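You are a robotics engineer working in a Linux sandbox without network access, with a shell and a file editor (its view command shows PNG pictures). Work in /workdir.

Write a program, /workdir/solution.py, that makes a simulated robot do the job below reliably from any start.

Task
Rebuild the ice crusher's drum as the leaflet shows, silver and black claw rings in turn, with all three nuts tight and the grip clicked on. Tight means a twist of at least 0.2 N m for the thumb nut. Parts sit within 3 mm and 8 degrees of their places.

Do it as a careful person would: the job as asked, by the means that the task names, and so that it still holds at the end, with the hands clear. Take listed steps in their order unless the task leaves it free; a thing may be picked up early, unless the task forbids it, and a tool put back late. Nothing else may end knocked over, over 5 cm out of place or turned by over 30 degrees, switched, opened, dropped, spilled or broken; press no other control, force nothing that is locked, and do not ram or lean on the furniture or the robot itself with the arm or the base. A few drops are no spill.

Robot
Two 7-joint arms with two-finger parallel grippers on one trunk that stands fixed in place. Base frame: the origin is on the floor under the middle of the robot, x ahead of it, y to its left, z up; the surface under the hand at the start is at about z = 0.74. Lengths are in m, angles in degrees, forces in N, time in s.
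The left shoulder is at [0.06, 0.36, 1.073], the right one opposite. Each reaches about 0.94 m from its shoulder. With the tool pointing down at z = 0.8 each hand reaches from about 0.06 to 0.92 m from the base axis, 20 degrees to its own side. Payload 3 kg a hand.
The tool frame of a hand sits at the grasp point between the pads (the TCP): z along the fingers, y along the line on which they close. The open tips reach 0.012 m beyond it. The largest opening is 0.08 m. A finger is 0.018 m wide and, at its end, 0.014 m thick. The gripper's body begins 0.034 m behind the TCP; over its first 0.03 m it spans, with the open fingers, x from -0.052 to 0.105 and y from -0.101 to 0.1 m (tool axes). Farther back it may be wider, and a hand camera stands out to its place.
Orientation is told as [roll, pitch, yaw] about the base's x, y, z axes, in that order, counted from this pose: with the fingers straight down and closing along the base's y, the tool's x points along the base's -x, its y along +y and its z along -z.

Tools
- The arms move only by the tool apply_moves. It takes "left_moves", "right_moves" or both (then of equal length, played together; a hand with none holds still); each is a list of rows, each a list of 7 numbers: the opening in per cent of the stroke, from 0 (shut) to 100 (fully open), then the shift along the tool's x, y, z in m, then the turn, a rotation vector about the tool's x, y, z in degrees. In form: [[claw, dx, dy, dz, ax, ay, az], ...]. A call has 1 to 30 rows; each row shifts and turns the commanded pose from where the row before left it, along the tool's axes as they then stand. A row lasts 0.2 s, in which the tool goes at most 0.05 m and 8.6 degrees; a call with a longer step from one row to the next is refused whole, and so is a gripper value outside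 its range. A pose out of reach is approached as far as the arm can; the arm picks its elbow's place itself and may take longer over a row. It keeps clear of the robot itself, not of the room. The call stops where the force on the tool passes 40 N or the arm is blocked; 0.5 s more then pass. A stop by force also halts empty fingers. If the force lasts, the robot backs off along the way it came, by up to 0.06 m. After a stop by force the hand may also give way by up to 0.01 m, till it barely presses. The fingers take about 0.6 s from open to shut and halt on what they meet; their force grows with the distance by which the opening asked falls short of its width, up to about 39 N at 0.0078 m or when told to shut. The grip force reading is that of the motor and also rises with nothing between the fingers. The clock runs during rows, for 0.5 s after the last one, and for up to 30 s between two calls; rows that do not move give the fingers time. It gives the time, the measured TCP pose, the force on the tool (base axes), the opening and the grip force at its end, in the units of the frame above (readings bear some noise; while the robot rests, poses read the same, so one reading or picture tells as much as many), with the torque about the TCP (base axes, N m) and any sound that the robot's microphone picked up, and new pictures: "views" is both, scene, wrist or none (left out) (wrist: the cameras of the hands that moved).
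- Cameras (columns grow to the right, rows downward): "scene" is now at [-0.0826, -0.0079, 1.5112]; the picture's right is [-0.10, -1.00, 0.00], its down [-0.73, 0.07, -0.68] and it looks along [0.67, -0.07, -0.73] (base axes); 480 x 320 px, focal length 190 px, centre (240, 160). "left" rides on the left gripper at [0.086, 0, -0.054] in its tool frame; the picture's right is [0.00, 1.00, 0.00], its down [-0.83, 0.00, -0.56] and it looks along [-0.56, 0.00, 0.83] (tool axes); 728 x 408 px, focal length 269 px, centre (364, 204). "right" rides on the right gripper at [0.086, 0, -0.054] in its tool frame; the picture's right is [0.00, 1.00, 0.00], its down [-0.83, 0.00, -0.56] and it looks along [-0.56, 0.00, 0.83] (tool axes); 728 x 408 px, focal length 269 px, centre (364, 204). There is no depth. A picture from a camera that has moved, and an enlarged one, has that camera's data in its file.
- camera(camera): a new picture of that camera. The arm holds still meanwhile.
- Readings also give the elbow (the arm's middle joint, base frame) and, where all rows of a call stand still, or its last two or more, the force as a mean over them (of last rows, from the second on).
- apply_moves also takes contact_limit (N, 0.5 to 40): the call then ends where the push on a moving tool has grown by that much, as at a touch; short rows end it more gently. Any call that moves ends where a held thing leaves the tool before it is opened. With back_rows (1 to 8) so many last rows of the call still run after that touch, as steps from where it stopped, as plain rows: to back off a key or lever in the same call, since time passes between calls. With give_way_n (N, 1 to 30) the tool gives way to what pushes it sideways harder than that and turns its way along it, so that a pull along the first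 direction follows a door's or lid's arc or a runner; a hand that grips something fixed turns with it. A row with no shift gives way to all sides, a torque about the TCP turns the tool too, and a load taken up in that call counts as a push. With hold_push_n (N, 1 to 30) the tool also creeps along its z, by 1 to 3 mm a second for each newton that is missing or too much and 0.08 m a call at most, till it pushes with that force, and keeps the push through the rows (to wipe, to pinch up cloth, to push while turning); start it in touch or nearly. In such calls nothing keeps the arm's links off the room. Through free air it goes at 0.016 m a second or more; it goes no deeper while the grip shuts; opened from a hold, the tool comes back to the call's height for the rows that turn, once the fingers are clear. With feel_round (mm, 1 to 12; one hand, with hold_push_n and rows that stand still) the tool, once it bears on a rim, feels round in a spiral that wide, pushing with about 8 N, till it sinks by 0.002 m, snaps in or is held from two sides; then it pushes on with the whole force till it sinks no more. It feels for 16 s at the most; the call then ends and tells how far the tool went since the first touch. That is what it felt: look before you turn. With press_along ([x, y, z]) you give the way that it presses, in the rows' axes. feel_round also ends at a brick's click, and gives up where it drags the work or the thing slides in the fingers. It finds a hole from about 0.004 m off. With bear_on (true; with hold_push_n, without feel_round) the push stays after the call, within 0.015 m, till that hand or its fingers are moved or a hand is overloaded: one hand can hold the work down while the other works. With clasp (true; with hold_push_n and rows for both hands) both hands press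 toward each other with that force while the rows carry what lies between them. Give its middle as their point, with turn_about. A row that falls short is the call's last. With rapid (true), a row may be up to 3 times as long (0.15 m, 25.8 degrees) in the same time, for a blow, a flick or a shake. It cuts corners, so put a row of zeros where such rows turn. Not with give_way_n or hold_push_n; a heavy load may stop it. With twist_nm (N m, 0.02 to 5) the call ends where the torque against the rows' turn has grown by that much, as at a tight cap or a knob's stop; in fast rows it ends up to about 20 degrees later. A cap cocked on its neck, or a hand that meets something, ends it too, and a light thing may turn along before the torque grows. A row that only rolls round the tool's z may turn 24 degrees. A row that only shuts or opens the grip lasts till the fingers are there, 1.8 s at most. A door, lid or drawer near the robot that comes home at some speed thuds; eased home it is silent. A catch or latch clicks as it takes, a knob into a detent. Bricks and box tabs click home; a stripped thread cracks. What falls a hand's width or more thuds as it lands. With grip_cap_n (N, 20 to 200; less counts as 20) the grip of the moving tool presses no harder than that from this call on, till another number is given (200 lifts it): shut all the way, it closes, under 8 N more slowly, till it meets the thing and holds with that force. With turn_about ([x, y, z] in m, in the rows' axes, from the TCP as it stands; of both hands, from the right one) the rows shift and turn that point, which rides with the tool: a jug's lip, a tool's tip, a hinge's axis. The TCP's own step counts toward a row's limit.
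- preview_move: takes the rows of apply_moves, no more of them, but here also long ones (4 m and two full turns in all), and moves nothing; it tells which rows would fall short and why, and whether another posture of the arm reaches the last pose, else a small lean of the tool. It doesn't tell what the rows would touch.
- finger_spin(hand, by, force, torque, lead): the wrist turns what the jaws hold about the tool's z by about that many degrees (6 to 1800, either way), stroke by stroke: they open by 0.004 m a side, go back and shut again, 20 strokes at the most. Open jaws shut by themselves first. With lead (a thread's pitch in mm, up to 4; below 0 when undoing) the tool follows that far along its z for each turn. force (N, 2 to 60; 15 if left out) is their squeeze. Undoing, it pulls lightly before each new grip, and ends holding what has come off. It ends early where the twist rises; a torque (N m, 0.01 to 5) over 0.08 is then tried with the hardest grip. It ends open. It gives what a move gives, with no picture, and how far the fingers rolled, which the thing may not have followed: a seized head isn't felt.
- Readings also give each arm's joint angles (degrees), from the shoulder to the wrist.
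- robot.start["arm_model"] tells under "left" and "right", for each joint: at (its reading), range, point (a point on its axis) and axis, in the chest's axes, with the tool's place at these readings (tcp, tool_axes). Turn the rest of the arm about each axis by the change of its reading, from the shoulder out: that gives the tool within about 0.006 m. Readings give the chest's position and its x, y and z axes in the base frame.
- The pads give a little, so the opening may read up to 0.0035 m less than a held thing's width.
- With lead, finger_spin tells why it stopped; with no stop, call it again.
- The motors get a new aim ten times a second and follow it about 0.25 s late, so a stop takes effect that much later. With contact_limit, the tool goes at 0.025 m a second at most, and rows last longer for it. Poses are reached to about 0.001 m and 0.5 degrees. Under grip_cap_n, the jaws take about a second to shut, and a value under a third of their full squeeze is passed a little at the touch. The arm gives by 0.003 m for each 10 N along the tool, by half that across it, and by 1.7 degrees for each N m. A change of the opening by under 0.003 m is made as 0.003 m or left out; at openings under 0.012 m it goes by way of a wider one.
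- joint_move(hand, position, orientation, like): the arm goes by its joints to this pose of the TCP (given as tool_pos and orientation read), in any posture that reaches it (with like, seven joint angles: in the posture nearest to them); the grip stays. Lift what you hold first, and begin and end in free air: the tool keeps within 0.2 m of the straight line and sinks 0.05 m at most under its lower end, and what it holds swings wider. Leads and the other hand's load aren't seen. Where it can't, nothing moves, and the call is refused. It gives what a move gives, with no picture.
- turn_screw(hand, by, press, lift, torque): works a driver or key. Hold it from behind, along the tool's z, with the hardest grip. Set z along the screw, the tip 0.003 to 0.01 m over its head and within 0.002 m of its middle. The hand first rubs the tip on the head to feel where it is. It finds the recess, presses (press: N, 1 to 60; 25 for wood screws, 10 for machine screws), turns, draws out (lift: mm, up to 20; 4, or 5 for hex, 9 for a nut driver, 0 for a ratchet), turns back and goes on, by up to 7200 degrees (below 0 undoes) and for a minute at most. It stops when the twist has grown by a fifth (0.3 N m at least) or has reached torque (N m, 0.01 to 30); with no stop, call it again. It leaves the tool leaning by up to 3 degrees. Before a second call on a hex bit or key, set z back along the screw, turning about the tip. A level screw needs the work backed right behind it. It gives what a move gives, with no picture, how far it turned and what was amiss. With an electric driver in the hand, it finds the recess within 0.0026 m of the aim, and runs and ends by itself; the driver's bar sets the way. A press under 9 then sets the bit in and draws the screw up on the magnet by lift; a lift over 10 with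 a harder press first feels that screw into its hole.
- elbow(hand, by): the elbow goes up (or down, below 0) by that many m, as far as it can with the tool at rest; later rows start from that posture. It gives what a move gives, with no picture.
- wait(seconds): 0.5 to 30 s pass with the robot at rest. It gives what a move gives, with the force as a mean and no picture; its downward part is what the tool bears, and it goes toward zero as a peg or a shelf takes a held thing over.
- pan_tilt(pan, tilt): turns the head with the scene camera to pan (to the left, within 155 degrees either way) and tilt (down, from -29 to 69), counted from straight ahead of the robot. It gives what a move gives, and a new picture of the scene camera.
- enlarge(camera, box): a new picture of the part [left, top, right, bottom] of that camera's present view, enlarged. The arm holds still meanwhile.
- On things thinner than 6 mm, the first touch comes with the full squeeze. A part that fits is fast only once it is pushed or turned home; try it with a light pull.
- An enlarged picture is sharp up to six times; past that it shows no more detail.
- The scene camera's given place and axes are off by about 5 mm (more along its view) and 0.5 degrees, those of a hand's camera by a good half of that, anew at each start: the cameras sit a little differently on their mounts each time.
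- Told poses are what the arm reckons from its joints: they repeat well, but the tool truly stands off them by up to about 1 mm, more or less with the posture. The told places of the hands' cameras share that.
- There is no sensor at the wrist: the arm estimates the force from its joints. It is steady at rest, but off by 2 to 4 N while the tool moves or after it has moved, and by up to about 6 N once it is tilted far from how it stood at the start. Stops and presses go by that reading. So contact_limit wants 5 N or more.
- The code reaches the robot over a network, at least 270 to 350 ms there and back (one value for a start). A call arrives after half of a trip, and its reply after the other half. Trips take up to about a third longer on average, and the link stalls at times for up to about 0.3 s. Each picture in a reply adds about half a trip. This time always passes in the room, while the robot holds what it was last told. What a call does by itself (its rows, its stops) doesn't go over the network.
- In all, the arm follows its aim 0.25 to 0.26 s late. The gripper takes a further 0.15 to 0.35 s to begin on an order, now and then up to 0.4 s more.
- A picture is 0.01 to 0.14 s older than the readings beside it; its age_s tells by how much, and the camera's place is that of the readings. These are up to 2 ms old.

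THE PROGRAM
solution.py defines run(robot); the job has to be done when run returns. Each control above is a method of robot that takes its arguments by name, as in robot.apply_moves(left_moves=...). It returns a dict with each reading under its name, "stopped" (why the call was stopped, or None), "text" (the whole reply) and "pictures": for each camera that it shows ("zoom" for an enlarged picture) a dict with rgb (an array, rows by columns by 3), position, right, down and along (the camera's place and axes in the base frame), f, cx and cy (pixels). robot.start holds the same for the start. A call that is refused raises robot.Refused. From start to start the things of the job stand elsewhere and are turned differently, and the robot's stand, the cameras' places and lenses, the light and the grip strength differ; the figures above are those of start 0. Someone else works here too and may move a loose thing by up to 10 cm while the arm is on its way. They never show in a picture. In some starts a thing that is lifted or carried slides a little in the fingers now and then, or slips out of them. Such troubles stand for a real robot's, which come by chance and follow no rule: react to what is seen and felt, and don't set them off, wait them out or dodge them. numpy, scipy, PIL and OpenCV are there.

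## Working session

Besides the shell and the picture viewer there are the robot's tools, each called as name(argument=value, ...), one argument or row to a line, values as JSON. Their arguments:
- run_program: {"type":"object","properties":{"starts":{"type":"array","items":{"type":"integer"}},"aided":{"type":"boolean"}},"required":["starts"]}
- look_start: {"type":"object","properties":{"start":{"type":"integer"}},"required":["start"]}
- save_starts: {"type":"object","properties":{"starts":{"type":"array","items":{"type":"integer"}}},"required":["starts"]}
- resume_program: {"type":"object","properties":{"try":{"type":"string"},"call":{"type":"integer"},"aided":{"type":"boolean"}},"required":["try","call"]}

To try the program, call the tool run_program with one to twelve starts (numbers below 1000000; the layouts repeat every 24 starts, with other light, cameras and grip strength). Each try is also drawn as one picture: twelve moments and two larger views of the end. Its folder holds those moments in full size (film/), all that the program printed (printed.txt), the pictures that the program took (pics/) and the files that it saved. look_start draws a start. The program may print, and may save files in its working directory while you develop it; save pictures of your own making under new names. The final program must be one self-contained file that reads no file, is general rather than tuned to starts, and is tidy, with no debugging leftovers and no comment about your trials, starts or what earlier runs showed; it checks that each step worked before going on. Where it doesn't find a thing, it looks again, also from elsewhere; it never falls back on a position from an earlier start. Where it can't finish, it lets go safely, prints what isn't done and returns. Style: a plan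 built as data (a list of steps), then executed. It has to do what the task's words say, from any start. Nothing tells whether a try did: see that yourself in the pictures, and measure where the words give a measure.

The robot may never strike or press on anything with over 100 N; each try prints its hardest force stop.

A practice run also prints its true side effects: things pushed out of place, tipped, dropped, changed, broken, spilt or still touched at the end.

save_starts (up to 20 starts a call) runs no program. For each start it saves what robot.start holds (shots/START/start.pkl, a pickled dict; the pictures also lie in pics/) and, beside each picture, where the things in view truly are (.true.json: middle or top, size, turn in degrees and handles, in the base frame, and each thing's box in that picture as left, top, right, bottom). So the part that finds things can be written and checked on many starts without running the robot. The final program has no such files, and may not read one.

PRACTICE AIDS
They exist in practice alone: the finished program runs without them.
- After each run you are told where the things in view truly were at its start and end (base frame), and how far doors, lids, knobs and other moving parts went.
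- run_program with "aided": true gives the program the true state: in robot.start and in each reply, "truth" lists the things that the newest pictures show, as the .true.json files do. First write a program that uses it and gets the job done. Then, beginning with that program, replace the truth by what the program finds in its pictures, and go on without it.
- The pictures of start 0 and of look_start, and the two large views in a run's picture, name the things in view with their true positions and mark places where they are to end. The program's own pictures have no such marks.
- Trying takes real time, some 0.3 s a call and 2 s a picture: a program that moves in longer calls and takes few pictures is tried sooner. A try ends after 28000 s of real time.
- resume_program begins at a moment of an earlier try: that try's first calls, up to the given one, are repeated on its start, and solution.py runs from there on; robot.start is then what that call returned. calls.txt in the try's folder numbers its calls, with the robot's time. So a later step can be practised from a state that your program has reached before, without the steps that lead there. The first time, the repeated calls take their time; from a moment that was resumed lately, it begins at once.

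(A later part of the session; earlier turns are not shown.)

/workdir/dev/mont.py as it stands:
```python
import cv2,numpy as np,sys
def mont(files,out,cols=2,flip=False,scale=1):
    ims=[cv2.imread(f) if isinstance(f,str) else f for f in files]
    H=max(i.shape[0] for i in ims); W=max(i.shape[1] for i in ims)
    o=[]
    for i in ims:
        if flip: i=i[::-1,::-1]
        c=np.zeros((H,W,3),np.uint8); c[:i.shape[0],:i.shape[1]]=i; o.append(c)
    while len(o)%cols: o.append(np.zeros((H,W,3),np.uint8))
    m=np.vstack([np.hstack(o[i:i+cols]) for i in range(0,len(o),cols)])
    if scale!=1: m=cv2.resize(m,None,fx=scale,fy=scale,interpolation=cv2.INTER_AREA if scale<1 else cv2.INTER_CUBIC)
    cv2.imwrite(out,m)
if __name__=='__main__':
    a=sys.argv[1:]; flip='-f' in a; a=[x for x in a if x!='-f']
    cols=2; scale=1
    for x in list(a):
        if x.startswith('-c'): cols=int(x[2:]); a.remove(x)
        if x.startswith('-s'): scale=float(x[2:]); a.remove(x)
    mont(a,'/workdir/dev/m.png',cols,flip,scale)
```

```bash
cd /workdir; sed -n 1,330p src/g_job.py
```

```text
# ---------------------------------------------------------------- the plan

class Step(NamedTuple):
    name: str
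    kind: Kind
    shape: Shape
    seat: np.ndarray    # where the part ends, in the base's frame
    tip: float          # the top of the post that it goes on
    threaded: float     # the height from which the post guides it home
    finish: str         # slide, press or screw

    @property
    def most_lean(self):
        return 0 if self.finish == "screw" else 30


SHAFT, RODS, PIN = 0.1375, 0.1055, 0.137
CRANK_SEAT = shift(z=0.1075)


def level_steps(level):
    colour, shape = (("silver", SILVER), ("black", BLACK))[level % 2]
    return [Step(f"{colour} ring {level + 1}", RING, shape, shift(z=0.014 * level), SHAFT, 0.102, "slide"),
            Step(f"comb {level + 1}", COMB, COMB.shape, shift(0.047, 0, 0.014 * level), RODS, 0.095, "slide")]


PLAN = [
    *(step for level in range(6) for step in level_steps(level)),
    Step("top plate", PLATE, PLATE.shape, shift(z=0.084), SHAFT, 0.097, "slide"),
    Step("bush", BUSH, BUSH.shape, shift(z=0.094), SHAFT, 0.101, "press"),
    Step("first rod nut", NUT, NUT.shape, shift(0.047, 0.030, 0.094), RODS, RODS - 0.0035, "screw"),
    Step("second rod nut", NUT, NUT.shape, shift(0.047, -0.030, 0.094), RODS, RODS - 0.0035, "screw"),
    Step("crank", CRANK, CRANK.shape, CRANK_SEAT, SHAFT, 0.112, "slide"),
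    Step("thumb nut", NUT, NUT.shape, shift(z=0.1255), SHAFT, SHAFT - 0.0035, "screw"),
    Step("grip", GRIP, GRIP.shape, shift(-0.080, 0, 0.1165), PIN, 0.128, "press"),
]
PITCH, SNUG, TIGHT = 1.25 * MM, 0.32, 0.48
PUSHES = ((15, 0.003), (28, 0.003), (40, 0.003), (40, 0.005))   # the force in N, and the step that sets the speed
TRAVEL, STAND_OFF, HOVER, LONGEST_SLIDE = 0.955, 0.06, SHAFT + 0.035, 0.088
OFF_SEAT = 2.5 * MM
MEETING_PLACE = (0.50, 0.0, 1.06)
TRIES = 6
WAYS = {"home": 0.0, "over": 4.0, "aside": 3.0}     # what it costs to go on from a grasp in each way
PLAYS = ((0.012, 0.0), (0.007, 0.4), (0.004, 1.5))  # how much wider than the part the fingers open, and at what cost
MOST_CROWDING = 7.0


# ---------------------------------------------------------------- moving about and looking

def raised(T, *others):
    """T lifted till the hand, turned as in any of these poses, passes over the posts."""
    tilt = np.radians(min(90, max(angle(S[:3, 2], -UP) for S in (T, *others))))
    height = TRAVEL + max(0.0, 0.105 * np.sin(tilt) - 0.036 * np.cos(tilt) - 0.012)
    return shift(z=max(0.0, height - T[2, 3])) @ T


class Bench:
    """Both hands, and what they know of the table."""

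    def __init__(self, robot):
        self.hands = [Hand(robot, "left"), Hand(robot, "right")]
        self.base, self.loose, self.done, self.misses, self.surveys = None, [], [], [], 0
        self.nest = None    # where the base belongs, while it is out of its nest
        self.mat = self.clutter = np.zeros((0, 3))

    def other(self, hand):
        return self.hands[hand is self.hands[0]]

    def route(self, hand, goal):
        """Up, across and down to the goal, swinging toward the robot if something tall stands in the way."""
        first, last = raised(hand.aim, goal), raised(goal, hand.aim)
        tall = self.clutter[self.clutter[:, 2] > TRAVEL - 0.05]
        routes = [[first, shift(-pull) @ first, shift(-pull) @ last, last] for pull in (0.0, 0.06, 0.12)]
        room = lambda route: min(0.02, *(clearance(T, STROKE, tall) for T in hand.path(route, 0.04, 15)))
        return [*max(routes, key=room), goal]

    def travel(self, hand, goal, opening=None):
        distance, degrees = apart(hand.aim, goal)
        path = [goal] if distance < 0.02 and degrees < 10 else self.route(hand, goal)
        stopped = hand.move(*path, opening=opening, settle=1)
        if stopped:
            raise Trouble(f"the {hand.side} hand was stopped on its way: {stopped}")
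        hand.lift_elbow()

    def park(self, hand):
        if not hand.parked:
            self.travel(hand, hand.rest)

    def go(self, hand, goal, opening=None):
        """Bring a hand to a pose in free air, with the other one out of its way."""
        self.park(self.other(hand))
        self.travel(hand, goal, opening)

    def calibrate(self):
        for hand in self.hands:
            for x, lean in ((0.45, 20), (0.35, 30), (0.50, 10)):
                self.go(hand, upright((x, 0.22 * hand.sign, 1.0), lean=(0, lean, 0)))
                if hand.calibrate():
                    break
            else:
                raise Trouble(f"the {hand.side} camera does not show its fingers")

    def built(self):
        return [Part(STAND, self.base)] + [Part(step.kind, self.base @ step.seat, step.shape) for step in self.done]

    def nest_points(self):
        top = [(x, y, -0.004) for x in np.arange(-0.066, 0.082, 0.004) for y in np.arange(-0.06, 0.061, 0.004)]
        return put(self.base if self.nest is None else self.nest, top)

    def blocks(self, but=None):
        return [(part.shape, part.pose) for part in self.built() if part.kind is not but]

    def survey(self):
        """Look the table over, each time from other places; find the base, the loose parts, the mat and the clutter."""
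        back, aside = ((0.0, 0.0), (0.03, -0.05), (0.06, 0.06))[self.surveys % 3]
        self.surveys += 1
        rows = []
        for hand in self.hands:
            for x, lean, order in ((0.44, 20, -1), (0.64, 15, 1)):
                rows.append([])
                for y in (0.10, 0.17, 0.24, 0.31)[::order]:
                    tool = upright((0, 0, 0), lean=(0, lean, 0))
                    eye = np.array([x - back, (y + aside) * hand.sign, 1.08])
                    self.go(hand, shift(*(eye - (tool @ CAMERA_IN_TOOL)[:3, 3])) @ tool, STROKE)
                    rows[-1].append(hand.look(blocks=self.blocks() if self.done else []))
        views, to_do = [view for row in rows for view in row], PLAN[len(self.done):]
        wanted = {} if self.done else {STAND: 1}
        for kind in (PLATE, CRANK, COMB, RING, NUT, GRIP, BUSH):
            wanted[kind] = sum(step.kind is kind for step in to_do)
        found = find_parts(views, wanted, self.built() if self.done else [])
        rings = sorted((part for part in found if part.kind is RING), key=lambda ring: ring.darkest)
        for rank, ring in enumerate(rings):
            ring.dye(rank < sum(step.shape is BLACK for step in to_do) if len(rings) == wanted[RING] else ring.darkest < -1.6)
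        self.loose = [part for part in found if part.kind is not STAND]
        self.base = next((part.pose for part in found if part.kind is STAND), self.base)
        self.mat = find_mat(views)
        if self.base is None or not len(self.mat):
            raise Trouble("the base is not to be seen")
        self.clutter = find_clutter([pair for row in rows for pair in zip(row, row[1:])], self.loose + self.built(), self.mat)

    def inspect(self, hand, part):
        """Measure a loose part from near by."""
        view = hand.look_at(part.shape, part.pose, 0.012, self.blocks())
        fit = best_lie(part.shape, [part.pose @ twin for twin in part.kind.twins], [view], (9, 9, 0), (2.5, 1.5, 0.7, 0.4))
        if fit.score < 0.4:
            raise Trouble(f"the {part.kind.name} is not where it was seen")
        part.pose = fit.pose
        part.settle()

    def in_hand(self, hand, blocks=()):
        """Measure how the hand's load sits in the fingers."""
        shape, held = hand.load.shape, hand.load.pose
        view = hand.look_at(shape, hand.pose @ held, 0.008, blocks)
        fit = Fit(shape, view.tool @ held, [view], spread(2, 4))
        if fit.score < 0.6:
            starts = [view.tool @ turn("y", a) @ held @ turn("z", b) for a in (0, -10, 10, -20, 20) for b in (0, -10, 10)]
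            fits = [Fit(shape, aligned(shape, T, [view], (6, 6, 6)), [view], spread(3, 6), most=200) for T in starts]
            fit = max(fit, *fits, key=lambda f: f.score)
        if fit.score < 0.3:
            raise Trouble("the part is not to be seen in the hand")
        hand.load.pose = inv(view.tool) @ fit.pose

    def find_base(self, hand, blocks=()):
        """The base as this hand sees it from where it is. One picture tells little of depth, so its height is averaged."""
        low = 0.014 * sum(done.kind is RING for done in self.done) - 0.014
        around = put(self.base, [(x, y, z) for x in (-0.03, 0.07) for y in (-0.045, 0.045) for z in (low, 0.14)])
        view = hand.look(around, [*self.blocks(but=STAND), *blocks])
        fit = Fit(BASE, aligned(BASE, self.base, [view], (4, 4, 0), step=0.5), [view], spread(2, 0.25, 0.7, 1.0), (1.5, 0.7, 0.4))
        if fit.score < 0.35:
            return self.base
        hand.heights.append(fit.pose[2, 3])
        ray = put(fit.pose, (0, 0, RODS)) - view.eye
        base = shift(*ray / ray[2] * (np.mean(hand.heights) - fit.pose[2, 3])) @ fit.pose
        self.base = levelled(base, put(base, (0, 0, RODS)))
        return base

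    def find_seat(self, step, hand, blocks=()):
        """Measure the step's post; returns the pose of the seat on it."""
        base = self.find_base(hand, blocks)
        if step.kind is not GRIP:
            return base @ step.seat
        view = hand.look_at(CRANK.shape, self.base @ CRANK_SEAT, 0.008, [*self.blocks(but=CRANK), *blocks])
        fit = max((Fit(CRANK.shape, self.base @ CRANK_SEAT @ turn("z", a), [view], spread(1, 1, 3), (2, 1, 0.5))
                   for a in range(-14, 15, 2)), key=lambda f: f.score)
        if fit.score < 0.35:
            raise Trouble("the crank's pin is not to be seen")
        return fit.pose @ inv(CRANK_SEAT) @ step.seat

    def on_post(self, step, hand, seat, least):
        """Where the step's part is seen on its post, with at least this score; None if it isn't there."""
        shape, doubt = step.shape, spread(0.5, 1, 3, 2)
        for span in (0.004, step.tip - step.seat[2, 3] + 0.004):
            corners = put(seat, shape.corners(0.008))
            view = hand.look(np.vstack([corners, corners + span * UP]), self.blocks())
            fit = max((Fit(shape, shift(z=rise) @ seat, [view], doubt, (2, 1, 0.5), most=250)
                       for rise in np.arange(-0.002, span, 0.002)), key=lambda f: f.score)
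            if fit.score > 0.55:
                break
        return fit.pose if fit.score > least else None


# ---------------------------------------------------------------- choosing a grasp

class Planner(Bench):
    """Works out how to get at a part."""

    def hazards(self, part):
        """What the hand has to keep off at this part, the two tall sorts first."""
        near = lambda points, reach: points[np.linalg.norm(points[:, :2] - part.middle[:2], axis=1) < reach]
        table = np.stack(np.meshgrid(*[np.arange(-0.16, 0.16, 0.006)] * 2, [0]), -1).reshape(-1, 3) + (*part.middle[:2], TABLE)
        ground = np.vstack([near(table, 0.06), table[::4], near(self.mat, 0.06), near(self.mat[::29], 0.16)])
        others = np.vstack([self.nest_points()] + [p.points()[::3] for p in self.loose if p is not part])
        built = np.vstack([self.nest_points()] + [p.points()[::7] for p in self.built()])
        clutter = near(self.clutter, 0.2)
        low = clutter[:, 2] < TABLE + 0.04
        return [(near(built, 0.25), {7: 0.3, 2.5: 10.0}), (clutter[~low], {16: 0.15, 6: 0.6, 0: 3.0}),
                (ground, {1.5: 3.0}), (part.points(), {1.5: 1.0}), (near(others, 0.2), {4: 0.4, 0: 1.0}), (clutter[low], {4: 0.2})]

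    def seated(self, step, hand, held, near):
        """The tool's pose with the part on its seat, turned as its symmetry allows to suit the arm."""
        tools = [self.base @ step.seat @ turn("z", a) @ inv(held) for a in np.arange(0, 360, max(step.kind.period, 15))]
        return min(tools, key=lambda T: hand.effort(T) + abs(hand.unwound(T) - hand.unwound(near)) / 1000)

    def release_height(self, tool, opening):
        """How far above this pose the hand has to stay to keep off what is built."""
        points = np.vstack([part.points()[::2] for part in self.built()])
        points, low, high = points[points[:, 2] > tool[2, 3] - 0.06], -0.2 * MM, 0.16
        while high - low > 0.2 * MM:
            rise = (low + high) / 2
            free = clearance(shift(z=rise) @ tool, opening, points, 0.1, 2 * MM) > 1.2 * MM
            low, high = (low, rise) if free else (rise, high)
        return max(high, 0.0)

    def way_home(self, step, hand, grasp, near):
        """The tool's poses over the post and at its lowest, and their cost; none if this grasp can't bring the part there."""
        seat, height = self.seated(step, hand, inv(grasp.tool), near), step.seat[2, 3]
        hover = shift(z=HOVER - height) @ seat
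        rise = self.release_height(seat, grasp.width + 0.006) if hand.stretch(hover) < 1 else np.inf
        if rise > (0.5 * MM if step.finish == "screw" else step.threaded - height):
            return [], np.inf
        return [hover, shift(z=rise) @ seat], (rise > LONGEST_SLIDE) + 2 * hand.strain(seat) ** 6 + 3 * hand.stretch(hover) ** 2

    def partner(self, step, taker, held, width):
        """The cost and the grasp with which the taker gets a part that the other hand holds so, and can bring it home."""
        giver = put(inv(held), hand_points(width + 0.008))
        hazards = [(giver, {2.5: 4.0, 12: 0.1}), (Part(step.kind, LEVEL_POSE, step.shape).points(), {1.5: 1.0})]
        options = [(grasp.cost + grasp.lean / 30, grasp) for grasp in GRASPS[step.shape] if grasp.lean <= step.most_lean]
        for cost, grasp in cheapest(options, lambda grasp: crowding(grasp.tool, grasp.width + 0.010, hazards), most=6):
            if self.way_home(step, taker, grasp, taker.aim)[0]:
                return cost, grasp
        return np.inf, None

    @staticmethod
    def offered(step, held):
        """A nut goes on either way up, so the side that faces away from the hand counts as its top."""
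        return held @ about(NUT.shape.middle, UPSIDE_DOWN) if step.kind is NUT and held[2, 2] < 0 else held

    def options(self, step, part, ways):
        """Every choice for this part, with what it costs in free space."""
        for grasp in GRASPS[step.shape]:
            tilt = angle(part.pose[:3, :3] @ grasp.tool[:3, 2], -UP)
            skews = grasp.skews if tilt < 48 else ()
            rights = abs(grasp.tool[2, 1]) < 0.1 if step.kind is NUT else grasp.lean <= 60 and step.kind is not GRIP
            direct = "home" if grasp.lean <= step.most_lean else "over"
            onward = {way: ways[way] * (1 if rights or way == direct else 3) + grasp.lean / 30 * (way == "home")
                      for way in (direct, "aside") if way in ways}
            for skew, hand in product(skews, self.hands):
                tool = Choice(part, hand, grasp, skew, 0, "").tool
                if hand.strain(tool) < 0.95 and hand.stretch(tool) < 1:
                    cost = (grasp.cost + tilt / 25 + abs(skew) / 15 + 4 * max(0, -hand.sign * tool[1, 3]) + hand.strain(tool) ** 4
                            + 2 * hand.stretch(tool) ** 2
                            + sum(4 for miss in self.misses if np.less(apart(miss, tool), (0.012, 25)).all()))
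                    for way, (play, extra) in product(onward, PLAYS):
                        yield cost + extra + onward[way], Choice(part, hand, grasp, skew, play, way)

    def choices(self, step, parts, ways):
        """The choices whose crowding is bearable, the cheapest first, each with its cost and its path on to the post."""
        hazards, known = {part: self.hazards(part) for part in parts}, {}

        def once(key, work, *arguments):
            if key not in known:
                known[key] = work(*arguments)
            return known[key]

        def squeeze(choice):
            tool, around = choice.tool, hazards[choice.part]
            cost = crowding(tool, choice.opening, around, MOST_CROWDING)
            for rise in (0.0, 0.04, 0.08)[:3 * (cost < MOST_CROWDING)]:
                cost = max(cost, crowding(shift(z=rise) @ tool @ shift(z=-STAND_OFF), max(choice.opening, 0.045), around[:2]))
            return cost if cost < MOST_CROWDING else np.inf

        def surcharge(choice):
            return once((choice.part, id(choice.grasp), choice.skew, choice.play), squeeze, choice)

        def onward(choice):
            if choice.onward == "home":
                return once((choice.hand, id(choice.grasp)), self.way_home, step, choice.hand, choice.grasp, choice.tool)
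            if choice.onward == "over":
                held, taker = self.offered(step, inv(choice.grasp.tool)), self.other(choice.hand)
                return [], once((taker, *held[:3, 2:].round(4).flat), self.partner, step, taker, held, choice.grasp.width)[0] / 2
            return [], 0.0

        options = [option for part in parts for option in self.options(step, part, ways)]
        for cost, choice in cheapest(options, surcharge, lambda choice: onward(choice)[1]):
            yield cost, choice, onward(choice)[0]

    def choose(self, step, parts, ways):
        """The cheapest choice that the arm can carry out; None if there is none."""
        for _, choice, home in islice(self.choices(step, parts, ways), 60):
            self.park(self.other(choice.hand))
            if choice.hand.reaches(raised(choice.tool @ shift(z=-STAND_OFF)), choice.tool, raised(choice.tool), *home):
                return choice


# ---------------------------------------------------------------- taking hold

class Handler(Planner):
    """Picks parts up, passes them from hand to hand and sets them down."""

    def grip(self, choice):
        """Bring the open fingers round a part and shut them; backs off again where that fails."""
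        part, hand, grasp, tool = choice.part, choice.hand, choice.grasp, choice.tool
        hand.move(tool @ shift(z=-STAND_OFF), opening=choice.opening, settle=1)
        for _ in range(2):
            if not hand.move(tool, contact_limit=8, step=0.01, settle=1):
                break
        least, most = grasp.width - 4.5 * MM, max(grasp.width, choice.opening - choice.play) + 4.5 * MM
        if apart(hand.pose, tool)[0] > 3 * MM or not least < hand.jaws(0) < most:
```

```bash
cd /workdir; sed -n 330,700p src/g_job.py; cat src/h_run.py; cat dev/mk.sh dev/trace.py dev/p.sh dev/rs.sh dev/e3.py dev/e10.py
```

```text
        if apart(hand.pose, tool)[0] > 3 * MM or not least < hand.jaws(0) < most:
            self.misses.append(tool)
            hand.jaws(choice.opening)
            hand.move(tool @ shift(z=-STAND_OFF), step=0.02)
            raise Trouble(f"the fingers did not get hold of the {part.kind.name}")
        hand.load = Part(part.kind, inv(hand.pose) @ tool @ inv(grasp.tool), part.shape)

    def take(self, step, choice, ways):
        """Look at the chosen part from near by and pick it up; returns the choice by which that was done in the end."""
        part, hazards = choice.part, self.hazards(choice.part)[:3]
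        for looks_left in (2, 1, 0):
            planned, cost = choice.tool, crowding(choice.tool, choice.opening, hazards)
            self.go(choice.hand, planned @ shift(z=-STAND_OFF), max(choice.opening, 0.045))
            self.inspect(choice.hand, part)
            as_planned = np.less(apart(choice.tool, planned), (0.008, 7)).all()
            if as_planned and crowding(choice.tool, choice.opening, hazards) < cost + 2 or not looks_left:
                break
            choice = self.choose(step, [part], ways)
            if choice is None:
                raise Trouble(f"there is no way to take the {part.kind.name}")
        self.grip(choice)
        lifted = shift(z=0.008) @ choice.tool
        if part in self.loose:
            self.loose.remove(part)
            choice.hand.move(lifted, lifted @ shift(z=-STAND_OFF), step=0.02)
        if not choice.hand.holding:
            raise Trouble(f"the {part.kind.name} has left the fingers")
        return choice

    def hand_over(self, step, giver):
        """Pass the part to the other hand, which takes it the right way up. Returns that hand."""
        taker, load = self.other(giver), giver.load
        self.travel(giver, raised(giver.aim))
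        self.in_hand(giver, self.blocks())
        load.pose = self.offered(step, load.pose)
        _, grasp = self.partner(step, taker, load.pose, giver.width)
        if grasp is None:
            raise Trouble("the other hand cannot get at the part")
        across = Rotation.align_vectors([(0, giver.sign, 0)], [grasp.tool[:3, 2] - load.pose[2, :3]])[0].as_matrix()
        places = [shift(*MEETING_PLACE) @ turn("y", a) @ pose(across) @ shift(*-grasp.tool[:3, 3]) for a in range(0, 360, 15)]
        for place in sorted(places, key=lambda T: giver.effort(T @ inv(load.pose)) ** 2 + taker.effort(T @ grasp.tool) ** 2)[:8]:
            offer, ready = place @ inv(load.pose), place @ grasp.tool @ shift(z=-STAND_OFF)
            aside = shift(y=0.1 * taker.sign) @ ready
            if giver.reaches(raised(giver.aim, offer), offer):
                self.travel(giver, offer)
                if taker.reaches(aside, ready, place @ grasp.tool):
                    break
        else:
            raise Trouble("the hands cannot meet")
        self.travel(taker, aside, max(grasp.width + 0.010, 0.045))
        self.in_hand(giver)
        told = giver.carried
        taker.move(told @ grasp.tool @ shift(z=-STAND_OFF), settle=1)
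        taker.load = Part(load.kind, inv(taker.pose) @ told, load.shape)
        self.in_hand(taker, giver.fingers())
        if apart(taker.carried, told)[0] < 4 * MM:
            told = shift(*gap(taker.carried, told)[:3] / 2) @ told
        self.grip(Choice(Part(load.kind, told, load.shape), taker, grasp, 0, 0.010, "home"))
        giver.jaws(giver.width + 0.008)
        giver.move(giver.aim @ shift(z=-0.08), step=0.02)
        giver.move(shift(y=0.06 * giver.sign) @ giver.aim)
        return taker

    def free_spot(self, hand, radius):
        """A place on the mat with room for a thing of this radius, well away from the base's nest."""
        nest = self.nest_points()
        things = np.vstack([part.points()[::3] for part in self.loose + self.built()] + [self.clutter, nest])
        spots, on_mat = self.mat[::7], cKDTree(self.mat[:, :2])
        off_edge = np.max([on_mat.query(spots[:, :2] + side)[0] for side in ngon(radius + 0.01, 8)], axis=0)
        room = np.minimum(cKDTree(things[:, :2]).query(spots[:, :2])[0], radius + 0.05)
        from_nest = np.minimum(np.linalg.norm(spots - nest.mean(0), axis=1), radius + 0.17)
        from_arm = np.linalg.norm(spots[:, :2] - (0.55, 0.1 * hand.sign), axis=1)
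        return spots[(room + 0.3 * from_nest - 2 * off_edge - 0.1 * from_arm).argmax()]

    def set_down(self, hand):
        """Put what the hand holds on a free place of the mat, as level as the hand allows. Returns that part."""
        kind, shape = hand.load.kind, hand.load.shape
        self.travel(hand, raised(hand.aim))
        with suppress(Trouble):
            self.in_hand(hand, self.load_blocks(hand))
        spot, options = self.free_spot(hand, min(shape.radius, 0.082)), []
        for spin, lean in product(range(0, 360, 30), range(-45, 46, 15)):
            part = Part(kind, upright(spot, spin) @ turn("y", lean) @ hand.load.pose, shape)
            part.pose = shift(*spot - (*part.middle[:2], part.foot[2])) @ part.pose
            tilt, tool = apart(levelled(part.pose, spot, kind is GRIP), part.pose)[1], part.pose @ inv(hand.load.pose)
            swing = abs(hand.unwound(tool) - hand.unwound(hand.aim))
            options.append((tilt / 12 + abs(lean) / 45 + swing / 300 + hand.effort(tool), tool))
        hazards = self.hazards(part)
        tools = cheapest(options, lambda tool: crowding(tool, hand.width + 0.012, hazards[:3] + hazards[4:]))
        tool = next((T for _, T in tools if hand.reaches(raised(T), T)), None)
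        if tool is None:
            raise Trouble(f"there is no place for the {kind.name}")
        self.go(hand, shift(z=0.04) @ tool)
        for _ in range(2):
            if hand.holding and hand.pose[2, 3] > tool[2, 3] + 3 * MM:
                hand.move(shift(z=-3 * MM) @ tool, contact_limit=7, step=0.004, settle=1)
        part.pose = hand.carried
        part.pose = levelled(part.pose, part.foot, kind is GRIP)
        hand.jaws(hand.width + 0.012)
        hand.move(hand.aim @ shift(z=-STAND_OFF), step=0.02, settle=1)
        if kind is STAND:
            self.base = shift(z=self.base[2, 3] - part.pose[2, 3]) @ part.pose
        else:
            part.settle()
            self.loose.append(part)
        return part

    def lower(self, hand, lowest, enough):
        """Lower the hand toward this pose, coaxing its load where it catches; tells whether it got low enough."""
        def wiggle():
            hand.push(8, *(about(hand.carried[:3, 3], turn("z", a)) @ hand.aim for a in (4, -4, 0)), twist_nm=0.4)

        for coax in (None, lambda: hand.push(10), wiggle, lambda: hand.push(10, feel_round=2)):
            if coax:
                coax()
                lowest = shift(z=lowest[2, 3] - hand.pose[2, 3]) @ hand.pose
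            hand.move(lowest, step=0.005, contact_limit=8, settle=1)
            if not hand.holding:
                raise Trouble(f"the {hand.load.kind.name} has left the fingers")
            if hand.carried[2, 3] < enough:
                return True
        return False

    def load_blocks(self, hand):
        """What may hide the hand's load: the drum's parts, which ride on it if it is the base."""
        if hand.load.kind is STAND:
            return [(step.shape, hand.carried @ step.seat) for step in self.done]
        return self.blocks()

    def hold_base(self):
        """Take the base by its shaft, or by the nut on it, and measure that hold. Returns the hand."""
        built = [step.name for step in self.done]
        height, width = (0.139 if "crank" in built else 0.120), (26.7 if "thumb nut" in built else 8.3) * MM
        grasps, home = [Grasp(upright((0, 0, height), a), width, 0, 0, ()) for a in ALONG_X], self.nest_points().mean(0)
        hand = self.hands[int(home[1] < 0)]
        grasp = min(grasps, key=lambda grasp: hand.effort(self.base @ grasp.tool))
        self.go(hand, self.base @ grasp.tool @ shift(z=-STAND_OFF), 0.045)
        self.find_base(hand)
        self.grip(Choice(Part(STAND, self.base), hand, grasp, 0, 0.012, "aside"))
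        self.in_hand(hand, self.load_blocks(hand))
        return hand

    def unnest(self):
        """Lift the base out of its nest, with all that is on it, and stand it on the mat."""
        hand = self.hold_base()
        self.nest = hand.carried
        self.set_down(hand)

    def renest(self):
        """Put the base back into its nest."""
        hand = self.hold_base()
        for _ in range(3):
            self.go(hand, shift(z=0.03) @ self.nest @ inv(hand.load.pose))
            self.in_hand(hand, self.load_blocks(hand))
            if self.lower(hand, shift(z=-2 * MM) @ self.nest @ inv(hand.load.pose), self.nest[2, 3] + 2 * MM):
                self.base, self.nest = levelled(self.nest, self.nest[:3, 3]), None
                hand.jaws(hand.width + 0.012)
                hand.move(hand.aim @ shift(z=-STAND_OFF), step=0.02, settle=1)
                return
        raise Trouble("the base does not go back into its nest")

    def by_nest(self, parts):
        nest = cKDTree(self.nest_points()[:, :2])
        return [part for part in parts if part in self.loose and nest.query(part.middle[:2])[0] < 0.09]

    def pick(self, step, parts):
        """Take one of the parts and get it into a hold that is fit to bring it home. Returns the hand that has it."""
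        if not parts:
            raise Trouble(f"no {step.kind.name} for it is to be seen")
        ways = WAYS if parts[0] in self.loose else {"home": 0.0}
        for _ in range(5):
            hemmed_in = self.by_nest(parts)
            if self.nest is not None and not hemmed_in:
                self.renest()
            if self.nest is not None:
                parts, ways = hemmed_in, {"aside": 0.0}
            choice = self.choose(step, parts, ways)
            if self.nest is None and hemmed_in and (choice is None or len(self.misses) > 1 and choice.part in hemmed_in):
                self.unnest()
            elif choice is None:
                break
            else:
                choice = self.take(step, choice, ways)
                if choice.onward != "aside":
                    return choice.hand if choice.onward == "home" else self.hand_over(step, choice.hand)
                parts, ways = [self.set_down(choice.hand)], WAYS
        raise Trouble(f"there is no way to take the {step.kind.name}")

    def let_go(self):
        """Get both hands empty and out of the way."""
        for hand in sorted(self.hands, key=lambda h: h.holding):
            if not hand.holding and not hand.parked:
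                hand.move(hand.aim @ shift(z=-0.05), step=0.02)
            for _ in range(3):
                try:
                    if hand.holding:
                        self.set_down(hand)
                    self.park(hand)
                    break
                except Trouble:
                    hand.move(raised(hand.aim))
                    hand.lift_elbow()


# ---------------------------------------------------------------- putting in place

class Job(Handler):
    """Carries out the steps of the plan."""

    def put_on(self, step, hand):
        """Thread the held part on its post and lower it as far as the hand can go. Returns its seat."""
        bottom = step.seat[2, 3] + step.shape.low[2]
        for _ in range(3):
            tool = self.seated(step, hand, hand.load.pose, hand.pose)
            self.go(hand, shift(z=HOVER - bottom) @ tool)
            self.in_hand(hand, self.blocks())
            seat = self.find_seat(step, hand, [(step.shape, hand.carried)])
            spin = heading((inv(seat) @ tool @ hand.load.pose)[:3, 0])
            tool = seat @ turn("z", spin - wrap(spin, step.kind.period)) @ inv(hand.load.pose)
            lowest = shift(z=self.release_height(tool, hand.width + 0.006) + 0.5 * MM) @ tool
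            hand.move(shift(z=step.tip - bottom + 0.005) @ tool, step=0.02, contact_limit=12, settle=1)
            if self.lower(hand, lowest, seat[2, 3] - step.seat[2, 3] + step.threaded + 1 * MM):
                return seat
        raise Trouble("it does not go on its post")

    def withdraw(self, step, hand):
        """Let go of the part on its post and lift the hand clear."""
        if hand.holding:
            hand.jaws(hand.width + 0.006)
        clear = self.base[2, 3] + max(HOVER, step.seat[2, 3] + 0.06) + 0.02
        hand.move(shift(z=max(0.0, clear - hand.aim[2, 3])) @ hand.aim, settle=1)

    def slide(self, step, hand, seat, part):
        """The part slides home by itself."""
        self.withdraw(step, hand)

    def press(self, step, hand, seat, part):
        """Push the part home with the finger ends, harder each time. The grip has to click; the bush makes no sound."""
        self.withdraw(step, hand)
        top = put(seat, step.shape.high * UP) + 0.012 * UP
        tool = upright(top, spin_and_lean(hand.aim)[0])
        self.travel(hand, shift(z=max(0.06, hand.aim[2, 3] - top[2])) @ tool,
                    0.016 if step.tip > step.seat[2, 3] + step.shape.high[2] else 0.0)
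        hand.move(shift(z=part[2, 3] - seat[2, 3] + 0.004) @ tool, step=0.02, contact_limit=10, settle=1)
        clicked = lambda: step.kind is GRIP and any(either.clicked for either in self.hands)
        for newtons, speed in PUSHES:
            hand.move(shift(z=-0.035) @ tool, step=speed, contact_limit=newtons)
            if clicked() or step.kind is BUSH and newtons == 40 and hand.pose[2, 3] < top[2] + 3 * MM:
                break
        self.withdraw(step, hand)
        if step.kind is GRIP and not clicked():
            raise Trouble("it has not clicked")

    def screw(self, step, hand, seat, part):
        """Run the nut down till the twist rises, and tighten it. Tells whether it was felt to come tight."""
        def spin(degrees, torque):
            sunk = seat[2, 3] + 0.0145 - hand.pose[2, 3]
            if sunk > 1 * MM and not hand.holding:
                hand.move(shift(z=sunk) @ hand.pose)
            return hand.spin(degrees, PITCH, torque)

        if not hand.holding:
            nut = Part(NUT, upright(part[:3, 3], spin_and_lean(hand.aim)[0]) @ inv(DOWN))
            choice = Choice(nut, hand, Grasp(upright((0, 0, 0.0145)), 26.7 * MM, 0, 0, ()), 0, 0.012, "home")
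            self.travel(hand, shift(z=STAND_OFF) @ choice.tool, choice.opening)
            self.grip(choice)
            if part[2, 3] > seat[2, 3] + OFF_SEAT:
                hand.spin(-720, PITCH, TIGHT)
                hand.jaws(0)
                hand.push(8)
        tight = False
        for _ in range(3):
            if tight or not any(spin(1800, SNUG) for _ in range(4)):
                break
            tight = spin(200, TIGHT) or spin(90, SNUG)
        self.withdraw(step, hand)
        return tight

    def attempt(self, step, afresh):
        """One try at a step; afresh, it first looks at the post and, if need be, at the whole table."""
        part, stuck = None, []
        if afresh and self.base is not None:
            place = put(self.base @ step.seat, (0, 0, 0))
            hand = self.hands[int(place[1] < 0)]
            self.go(hand, upright((*place[:2], self.base[2, 3] + 0.22)), 0.05)
            seat = self.find_seat(step, hand)
            part = self.on_post(step, hand, seat, 0.5)
        if part is None and (afresh or not self.surveys):
            self.survey()
        if part is not None and step.finish == "slide" and part[2, 3] > seat[2, 3] + OFF_SEAT:
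            part, stuck = None, [Part(step.kind, part, step.shape)]
        if part is None:
            hand = self.pick(step, stuck or [loose for loose in self.loose if loose.shape is step.shape])
            seat, part = self.put_on(step, hand), hand.carried
        felt_home = getattr(self, step.finish)(step, hand, seat, part)
        part = self.on_post(step, hand, seat, 0.5 if felt_home else 0.35)
        if not felt_home if part is None else part[2, 3] > seat[2, 3] + OFF_SEAT:
            raise Trouble("it is not on its seat")

    def do(self, step):
        """Carry out one step, in several tries if need be."""
        self.misses = []
        for hand in self.hands:
            hand.clicked = False
        for number in range(TRIES):
            try:
                self.attempt(step, afresh=number > 0)
                self.done.append(step)
                return
            except Trouble as trouble:
                print(f"{step.name}: {trouble}")
                self.let_go()
        raise Trouble(f"the {step.name} could not be put in place")


def run(robot):
    job = Job(robot)
    try:
        job.calibrate()
        for step in PLAN:
            job.do(step)
        print("The drum is rebuilt.")
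    except Trouble as trouble:
        print(f"Stopped: {trouble}. Not done: {', '.join(step.name for step in PLAN[len(job.done):])}.")
        if job.nest is not None:
            with suppress(Trouble):
                job.renest()
    job.let_go()
#!/bin/bash
# dev build: sources + tracing + experiment; optional 2nd arg = state pickle to embed as STATE
cd /workdir; cat src/a_geom.py src/b_vision.py src/c_parts.py src/d_hand.py src/e_find.py src/f_grasp.py src/g_job.py dev/dbg.py dev/trace.py > solution.py
if [ -n "$2" ]; then python3 -c "
import base64,zlib,sys
print('import base64,zlib\nSTATE=pickle.loads(zlib.decompress(base64.b64decode(%r)))'%base64.b64encode(zlib.compress(open('$2','rb').read())))" >> solution.py; fi
cat dev/$1 >> solution.py; python3 -c "import solution"

# ---- tracing (dev only)
_log=[]; _Fit=Fit; _fits=[]
class Fit(_Fit):
    def __init__(s,*a,**k):
        super().__init__(*a,**k); _fits.append(s); del _fits[:-120]
def _now(job): return max(h.reply['time_s'] for h in job.hands)
def _wrap(cls,name,after):
    f=getattr(cls,name)
    def g(self,*a,**k):
        del _fits[:]
        try: r=f(self,*a,**k)
        except Trouble as t:
            if name in ('inspect','in_hand'): after(self,None,*a,**k)
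            raise
        after(self,r,*a,**k); return r
    setattr(cls,name,g)
def _best(T=None):
    c=[f for f in _fits if T is not None and np.allclose(f.pose,T)]
    return c[-1] if c else max(_fits,key=lambda f:f.score)
def _snapfit(n,f): snap(n,f.views[0],[(f.shape,f.pose)])
def _ins(j,r,hand,part,*a):
    f=_best(part.pose); _snapfit('inspect',f); print('  inspect %.2f'%f.score,show(f.pose),'shade %.2f'%part.shade(f.views[0]) if part.kind is RING else '')
_held=[None]
def _inh(j,r,hand,*a):
    f=_best(); _snapfit('inhand',f); print('  inhand %.2f'%f.score,show(inv(f.views[0].tool)@f.pose@inv(_held[0])),'w %.1f'%(hand.width*1000))
_ih=Bench.in_hand
def _ih2(j,hand,*a): _held[0]=hand.load.pose; return _ih(j,hand,*a)
Bench.in_hand=_ih2
def _fb(j,r,step,hand,*a):
    for sh in (BASE,CRANK.shape):
        c=[f for f in _fits if f.shape is sh]
        if c: f=max(c,key=lambda f:f.score); _snapfit('base',f); print('  base %.2f'%f.score,show(f.pose))
def _ck(j,r,step,hand,seat,*a):
    f=_best(r); _snapfit('check',f); print('  check %.2f'%f.score,show(inv(seat)@f.pose))
def _po(j,r,step,hand,*a): print('  on post at %.1f'%((step.seat[2,3]+(inv(r)@hand.carried)[2,3])*1000))
def _sd(j,r,hand): print('%.0fs set down'%_now(j),r.kind.name,show(r.pose),'tool',show(hand.pose@DOWN))
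def _hb(j,r): print('%.0fs holds base'%_now(j),show(r.carried),r.force)
def _rn(j,r): print('%.0fs renested'%_now(j),show(j.base))
def _pa(j,r,step,*a):
    pass
def tell(j,c):
    part,hand,g=c[:3]; T=c.tool; sp,ln=spin_and_lean(T)
    return ' '.join(map(str,(hand.side,c.onward,'at',np.round(T[:3,3]*1000),'spin %.0f'%sp,np.round(ln[:2]),'in part',np.round(g.tool[:3,3]*1000),'lean',g.lean,'skew',c.skew,'w %.0f open %.0f'%(g.width*1000,c.opening*1000),'crowd %.1f'%crowding(T,c.opening,j.hazards(part)))))
def _ch(j,r,step,*a,**k): print('%.0fs %s:'%(_now(j),step.name),tell(j,r) if r else 'NO CHOICE')
def _sv(j,r,*a,**k):
    print('survey %.0fs'%_now(j),show(j.base),' '.join('%s%s:%d'%(p.kind.name[:4],'S' if p.shape is SILVER else '',p.merit*100) for p in j.loose))
    im=np.full((640,1200,3),255,np.uint8); px=lambda p:(int((0.6-p[1])*1000),int((1.0-p[0])*1000))
    for p in j.mat: cv2.circle(im,px(p),1,(255,230,210),-1)
    for p in j.clutter[np.argsort(j.clutter[:,2])]: cv2.circle(im,px(p),3,cv2.applyColorMap(np.uint8([[min(255,(p[2]-0.74)*1500)]]),cv2.COLORMAP_TURBO)[0,0].tolist(),-1)
    for q in j.loose+j.built():
        for p in q.points(): cv2.circle(im,px(p),1,(150,150,150) if q.shape is SILVER else (0,0,0),-1)
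    _n[0]+=1; cv2.imwrite('d%03d_map.jpg'%_n[0],im)
def _cal(h,r): f=_best(); _snapfit('pads',f); print('mount',h.side,show(h.mount),'%.2f'%f.score)
for n,a in (('inspect',_ins),('in_hand',_inh),('find_seat',_fb),('on_post',_ck),('put_on',_po),('set_down',_sd),('hold_base',_hb),('renest',_rn),('choose',_ch),('survey',_sv)): _wrap(next(c for c in Job.__mro__ if n in vars(c)),n,a)
_wrap(Hand,'calibrate',_cal)
_calls=[0]; _read=Hand.read
def _rd(h,reply):
    _read(h,reply)
    if reply.get('stopped') and 'fingers rolled' not in reply['text'] or 'thud' in reply['text'] or 'heard' in reply['text'] or 'crack' in reply['text']:
        print('   !',h.side[0],'%.0fs'%reply['time_s'],h.pose[:3,3]*1000,'F',h.force,'w %.1f'%(h.width*1000),' '.join(extra(reply))[:260])
    return reply
Hand.read=_rd
_fp=find_parts
def find_parts(views,*a,**k):
    _n[0]+=1; pickle.dump([(v.rgb,v.camera,v.told,v.f,v.centre) for v in views],open('d%03d_views.pkl'%_n[0],'wb')); return _fp(views,*a,**k)
def save_state(j,tag):
    S=dict(nest=j.nest,surveys=j.surveys,base=j.base,done=len(j.done),mat=j.mat.astype(np.float32),clutter=j.clutter.astype(np.float32),loose=[(p.kind.name,p.pose,p.shape is SILVER) for p in j.loose],
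      hands=[{k:v for k,v in vars(h).items() if k not in('robot','reply','load')} for h in j.hands],t=_now(j))
    pickle.dump(S,open('state_%s.pkl'%tag,'wb'))
def load_state(robot,S):
    j=Job.__new__(Job); j.hands=[]; j.surveys=S.get('surveys',1); j.misses=[]; j.nest=S.get('nest'); KN={s.kind.name:s.kind for s in PLAN}
    for d in S['hands']:
        h=Hand.__new__(Hand); h.clicked=False; h.load=None; h.heights=[]; vars(h).update(d); h.robot=robot; h.rest=upright((0.40, 0.42 * h.sign, 1.03)); h.reply={'time_s':S['t']}; j.hands.append(h)
    j.base,j.done,j.mat,j.clutter,j.loose=S['base'],PLAN[:S['done']],S['mat'].astype(float),S['clutter'].astype(float),[]
    for n,T,sv in S['loose']:
        p=Part(KN[n],T); p.shape=SILVER if sv else p.shape; p.settle(); j.loose.append(p)
    return j
_mv=Hand.move
def _move(h,*goals,**k):
    r=_mv(h,*goals,**k)
    if r=='it fell short': print('   ! short',h.side[0],'%.0fs'%h.reply['time_s'],show(h.pose@DOWN),'goal',show(goals[-1]@DOWN),h.joints,' '.join(extra(h.reply))[:400])
    return r
Hand.move=_move
_push=Hand.push
def _pu(h,n,*a,**k):
    z=h.pose[:3,3]*1000; _push(h,n,*a,**k); print('   push',n,k,z,'->',h.pose[:3,3]*1000,h.force,' '.join(extra(h.reply))[:200])
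Hand.push=_pu
_spin=Hand.spin
def _sp(h,*a):
    r=_spin(h,*a); print('   spin %.0fs'%h.reply['time_s'],h.pose[:3,3]*1000,h.reply[h.side+'_torque'],' '.join(extra(h.reply))[:200]); return r
Hand.spin=_sp
_do=Job.do
def _d(j,step): _do(j,step); save_state(j,'%02d'%len(j.done))
Job.do=_d
import warnings; warnings.simplefilter('ignore')
#!/bin/bash
# p.sh RUN START : compact print of a run's log
sed -e 's/stopped in row [0-9]* ([a-z]* hand): the force on the tool changed by as much as was asked; the commanded pose now lies on the row.s line, as far along as the tool got/TOUCH/' -e 's/  */ /g' /workdir/runs/$(printf %03d $1)_start$2/printed.txt | cut -c1-${3:-220}
#!/bin/bash
# rs.sh exp.py RUN TAG : build for a resume and tell the call number
cd /workdir; d=$(ls -d runs/$(printf %03d $2)_start${4:-*} | head -1); dev/mk.sh $1 $d/state_$3.pkl
python3 - <<P
import pickle
t=pickle.load(open('$d/state_$3.pkl','rb'))['t']
L=[l.split() for l in open('$d/calls.txt') if l[0].isdigit()]
k=min(range(len(L)),key=lambda i:abs(float(L[i][1])-t))
while k+1<len(L) and L[k+1][3] in('enlarge','camera'): k+=1
print('$d',t,L[k])
P
def run(robot):
    job=load_state(robot,STATE)
    try:
        for step in PLAN[len(job.done):]: job.do(step)
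    except Trouble as t: print('STOPPED',t)
    job.let_go()
def run(robot):
    import traceback
    job=Job(robot); job.calibrate(); job.survey()
    hard=[(PLAN[14],p) for p in job.loose if p.kind is NUT and 10<angle(p.pose[:3,2],UP)<170]+[(PLAN[-1],p) for p in job.loose if p.kind is GRIP]
    for step,part in hard:
        job.misses=[]
        try:
            hand=job.pick(step,[part]); job.travel(hand,raised(hand.aim)); job.in_hand(hand); print('HELD',step.name,show(hand.load.pose))
        except Exception as t: traceback.print_exc(limit=-2) if not isinstance(t,Trouble) else print('TROUBLE',t)
        job.let_go()
```

```bash
cd /workdir; dev/p.sh 25 3 200 | head -70; ls runs/025_start3 | head -50; cat dev/dbg.py; cat dev/off.py
```

```text
mount left [ 0.6 -3.04 -1.78 0.05 0.07 0.13] 0.77
mount right [ 0.3 -1.5 -7.62 -0.09 -0.05 -0.15] 0.75
survey 55s [708.9 15.83 764.82 -0.09 0.21 -89.9 ] ringS:36 bush:35 nut:35 top :32 ring:31 comb:28 ring:28 nut:26 comb:25 comb:22 ring:21 ringS:20 comb:19 cran:17 nut:16 comb:11 grip:8 ringS:2 comb:-6
55s grip: NO CHOICE
 inhand 0.75 [ 0.92 -0.32 -0.5 0.04 -0.1 -0.08] w 8.3
99s holds base [708.04 14.74 765.63 0.1 -0.04 -89.74] [-0.1 -2.1 1.2]
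 inhand 0.73 [ 0.03 -0.07 0.55 -0.07 -0.7 -0.16] w 8.5
 ! short l 109s [ 632.1 -141.8 887.3 0. -0.2 -30. ] goal [ 630.5 -142.1 884.4 -0. 0. -30. ] [ 29.8 52.1 17.6 68.2 -15.8 61.7 18.4] 
115s set down base [ 632.6 -141.77 765.73 0. 0. -119.68] tool [ 631.2 -141.6 947.5 -0.1 -0.1 -30. ]
121s grip: right aside at [796. -43. 771.] spin -29 [ -6. -11.] in part [ 0. 7. 22.] lean 75 skew 0 w 22 open 34 crowd 0.5
 inspect 0.72 [ 778.86 -34. 763.79 -91.04 -1.06 -119.93] 
126s grip: right aside at [796. -44. 770.] spin -30 [ -7. -13.] in part [ 0. 7. 18.] lean 105 skew 0 w 22 open 34 crowd 0.4
 inspect 0.68 [779.54 -34.28 762.85 89.83 2.22 60.36] 
 inhand 0.87 [0.65 0.11 0. 0.35 0.65 0.07] w 21.2
 ! r 148s [548.7 76.3 770.3] F [ 0.2 -0.1 1.6] w 21.2 TOUCH
151s set down grip [532.37 66.86 763. 90. 0. 119.94] tool [534.9 68.5 827.9 -0.1 -15.1 30. ]
 inhand 0.85 [ 0.3 -0.77 -0.39 -0.1 0.08 0.04] w 8.3
169s holds base [ 632.24 -141.46 765.48 -0.08 0.1 -119.81] [ 0.2 -0.6 1.5]
 inhand 0.79 [ 0.21 0.08 0.25 -0.03 -1.11 -0.36] w 8.5
 ! l 175s [708.2 14.3 891.6] F [ -1.4 -0.6 -11.6] w 8.5 TOUCH
 push 10 {} [708.2 14.3 891.6] -> [708.1 14.4 891.4] [-4.1 0.9 -3. ] 
 ! l 179s [708.2 14.3 891.3] F [ -1.7 -0.3 -10.4] w 8.5 TOUCH
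 push 8 {'twist_nm': 0.4} [708.2 14.3 891.3] -> [707.9 14. 890.2] [-0.9 -1. -8.2] 
 ! l 186s [707.8 14. 890.2] F [-0.7 -1. -9.8] w 8.5 TOUCH
 push 10 {'feel_round': 2} [707.8 14. 890.2] -> [707.7 13.9 890.6] [ 0.9 3.1 -7.2] the left tool went since the first touch: [-0.0001, 0.0, 0.0005]
 ! l 204s [707.9 13.8 890.6] F [ 0.6 0. -11.6] w 8.5 TOUCH
 inhand 0.77 [ 0.32 0.01 1.34 -0.08 -1.04 0.28] w 8.5
 ! l 210s [708.4 14.1 893.3] F [ -2.1 -1.2 -11.7] w 8.5 TOUCH
 push 10 {} [708.4 14.1 893.3] -> [708.3 14.1 893.2] [-4.8 0.2 -4.8] 
 ! l 214s [708.5 14.5 891.7] F [ -1.8 -1.5 -13.4] w 8.5 TOUCH
 push 8 {'twist_nm': 0.4} [708.5 14.5 891.7] -> [708.3 14. 890.9] [-0.9 -0.9 -9. ] 
 ! l 221s [708.3 14.1 890.9] F [ 0. -1.2 -10.7] w 8.5 TOUCH
 push 10 {'feel_round': 2} [708.3 14.1 890.9] -> [709.1 13.6 891.7] [-0.6 2.7 -7.2] the left tool went since the first touch: [0.0009, -0.0002, 0.0009]
 ! l 240s [708.7 13.8 891.8] F [ -2.9 1. -10.5] w 8.5 TOUCH
 inhand 0.76 [ 1.28 0.01 1.25 -0.01 -0.79 -0.07] w 8.5
 ! short l 245s [710.5 14.3 889.2 -0.4 2.3 0.2] goal [709.68 14.86 886.81 -0.25 2.65 0.12] [21.1 46.7 9.2 75.5 -6. 60.2 30.8] 
251s renested [708.04 14.74 765.63 -0. 0. -89.74]
251s grip: left over at [543. 73. 768.] spin 30 [-0. 0.] in part [ 0. 5. 12.] lean 90 skew 0 w 22 open 34 crowd 0.0
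 inspect 0.78 [533.09 66.52 762.74 90.27 1.6 120.55] 
 inhand 0.86 [ 0.04 -0.22 0.1 0.2 -0.19 -0.72] w 20.9
 inhand 0.83 [-0.04 -0.02 -0. -0.26 0.01 0.15] w 20.9
 inhand 0.75 [ 0.02 0.3 -0.14 0.18 -0.16 0.03] w 45.3
 inhand 0.72 [ 0.51 0.13 -0.91 0.24 -0.3 -0.96] w 20.9
HELD grip [ 0.17 -0.04 35.6 179.88 0.09 -166.01]
 inhand 0.72 [ 0.32 0.01 -0.2 -0.02 -0.11 -2.62] w 20.9
 ! r 349s [ 615.7 -153.2 788.1] F [-0.4 0.7 -0.5] w 20.9 TOUCH
352s set down grip [ 615.42 -153.6 752. -0. -0. 0. ] tool [ 616. -153.6 848.1 0.1 0. 60. ]
calls.txt
d001_pads.jpg
d002_pads.jpg
d003_views.pkl
d004_map.jpg
d005_inhand.jpg
d006_inhand.jpg
d007_inspect.jpg
d008_inspect.jpg
d009_inhand.jpg
d010_inhand.jpg
d011_inhand.jpg
d012_inhand.jpg
d013_inhand.jpg
d014_inspect.jpg
d015_inhand.jpg
d016_inhand.jpg
d017_inhand.jpg
d018_inhand.jpg
d019_inhand.jpg
film
film.png
pics
printed.txt
solution.py

import pickle, time
np.set_printoptions(precision=2, suppress=True, linewidth=170)
def show(T): return np.r_[T[:3,3]*1000, Rotation.from_matrix(T[:3,:3]).as_euler('xyz',degrees=True)]
def overlay(view, items, up=1, blocks=()):
    im=cv2.resize(view.rgb[:,:,::-1],None,fx=up,fy=up,interpolation=cv2.INTER_CUBIC)
    for shape,T in items:
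        e=Edges(shape,T,view,0.0004,blocks,most=600); m=e.misses(T)[0]
        for p,k in zip(e.pixels,m):
            cv2.circle(im,tuple(np.round(((p+0.5)*up-0.5)*16).astype(int)),12,(0,255,0) if abs(k)<max(1,0.00022*e.scale) else (0,0,255),-1,cv2.LINE_AA,4)
    return im
_n=[0]
def snap(name, view, items=(), blocks=()):
    _n[0]+=1; cv2.imwrite('d%03d_%s.jpg'%(_n[0],name), overlay(view, items, 1, blocks))
def extra(r):
    return [l for l in r['text'].split('\n') if not l.startswith(('stops so far','left_','right_','chest','head','time_s','left joints','right joints'))]
def state(h, tag=''):
    print(tag, h.reply['time_s'], show(h.pose@DOWN), 'F', h.force, 'T', h.reply[h.side+'_torque'], 'w %.1f'%(h.width*1000), h.reply[h.side+'_finger_force'], extra(h.reply))
def corners(shape,T,pad=0.004):
    lo,hi=shape.low-pad,shape.high+pad
    return put(T,[[x,y,z] for x in (lo[0],hi[0]) for y in (lo[1],hi[1]) for z in (lo[2],hi[2])])
def calib_pads(h):
    h.jaws(0.048); P=pads_shape(h.width); v=h.look(put(h.pose,[[0,-.045,0.02],[0,.045,-0.015]])); v.blocks=h.fingers(FINGER_STEM,v.tool)
    T=v.tool@PADS_IN_TOOL; best=None
    for d in [(0,0,0)]+[(x,y,z) for x in(-3,3) for y in(-3,3) for z in(-3,3)]:
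        f=Fit(P,nudged(T,np.r_[np.array(d)*MM,0,0,0]),[v],spread(4,0.3),prior=T,most=200)
        if best is None or f.score>best.score: best=f
    h.mount=inv(v.told)@T@inv(best.pose)@v.told
    print('mount',h.side,show(h.mount),best.score); snap('pads',v,[(P,best.pose)])
import sys,glob
sys.path.insert(0,'/workdir/dev')
src=''.join(open(f'/workdir/{f}.py').read() for f in 'src/a_geom src/b_vision src/c_parts src/d_hand src/e_find src/f_grasp src/g_job dev/dbg dev/trace'.split())
open('/tmp/off_src.py','w').write(src); exec(compile(src,'/tmp/off_src.py','exec'))
from mont import mont
def JOB(run,tag,start='*'): return load_state(None,pickle.load(open(glob.glob(f'/workdir/runs/{run:03d}_start{start}/state_{tag}.pkl')[0],'rb')))
```

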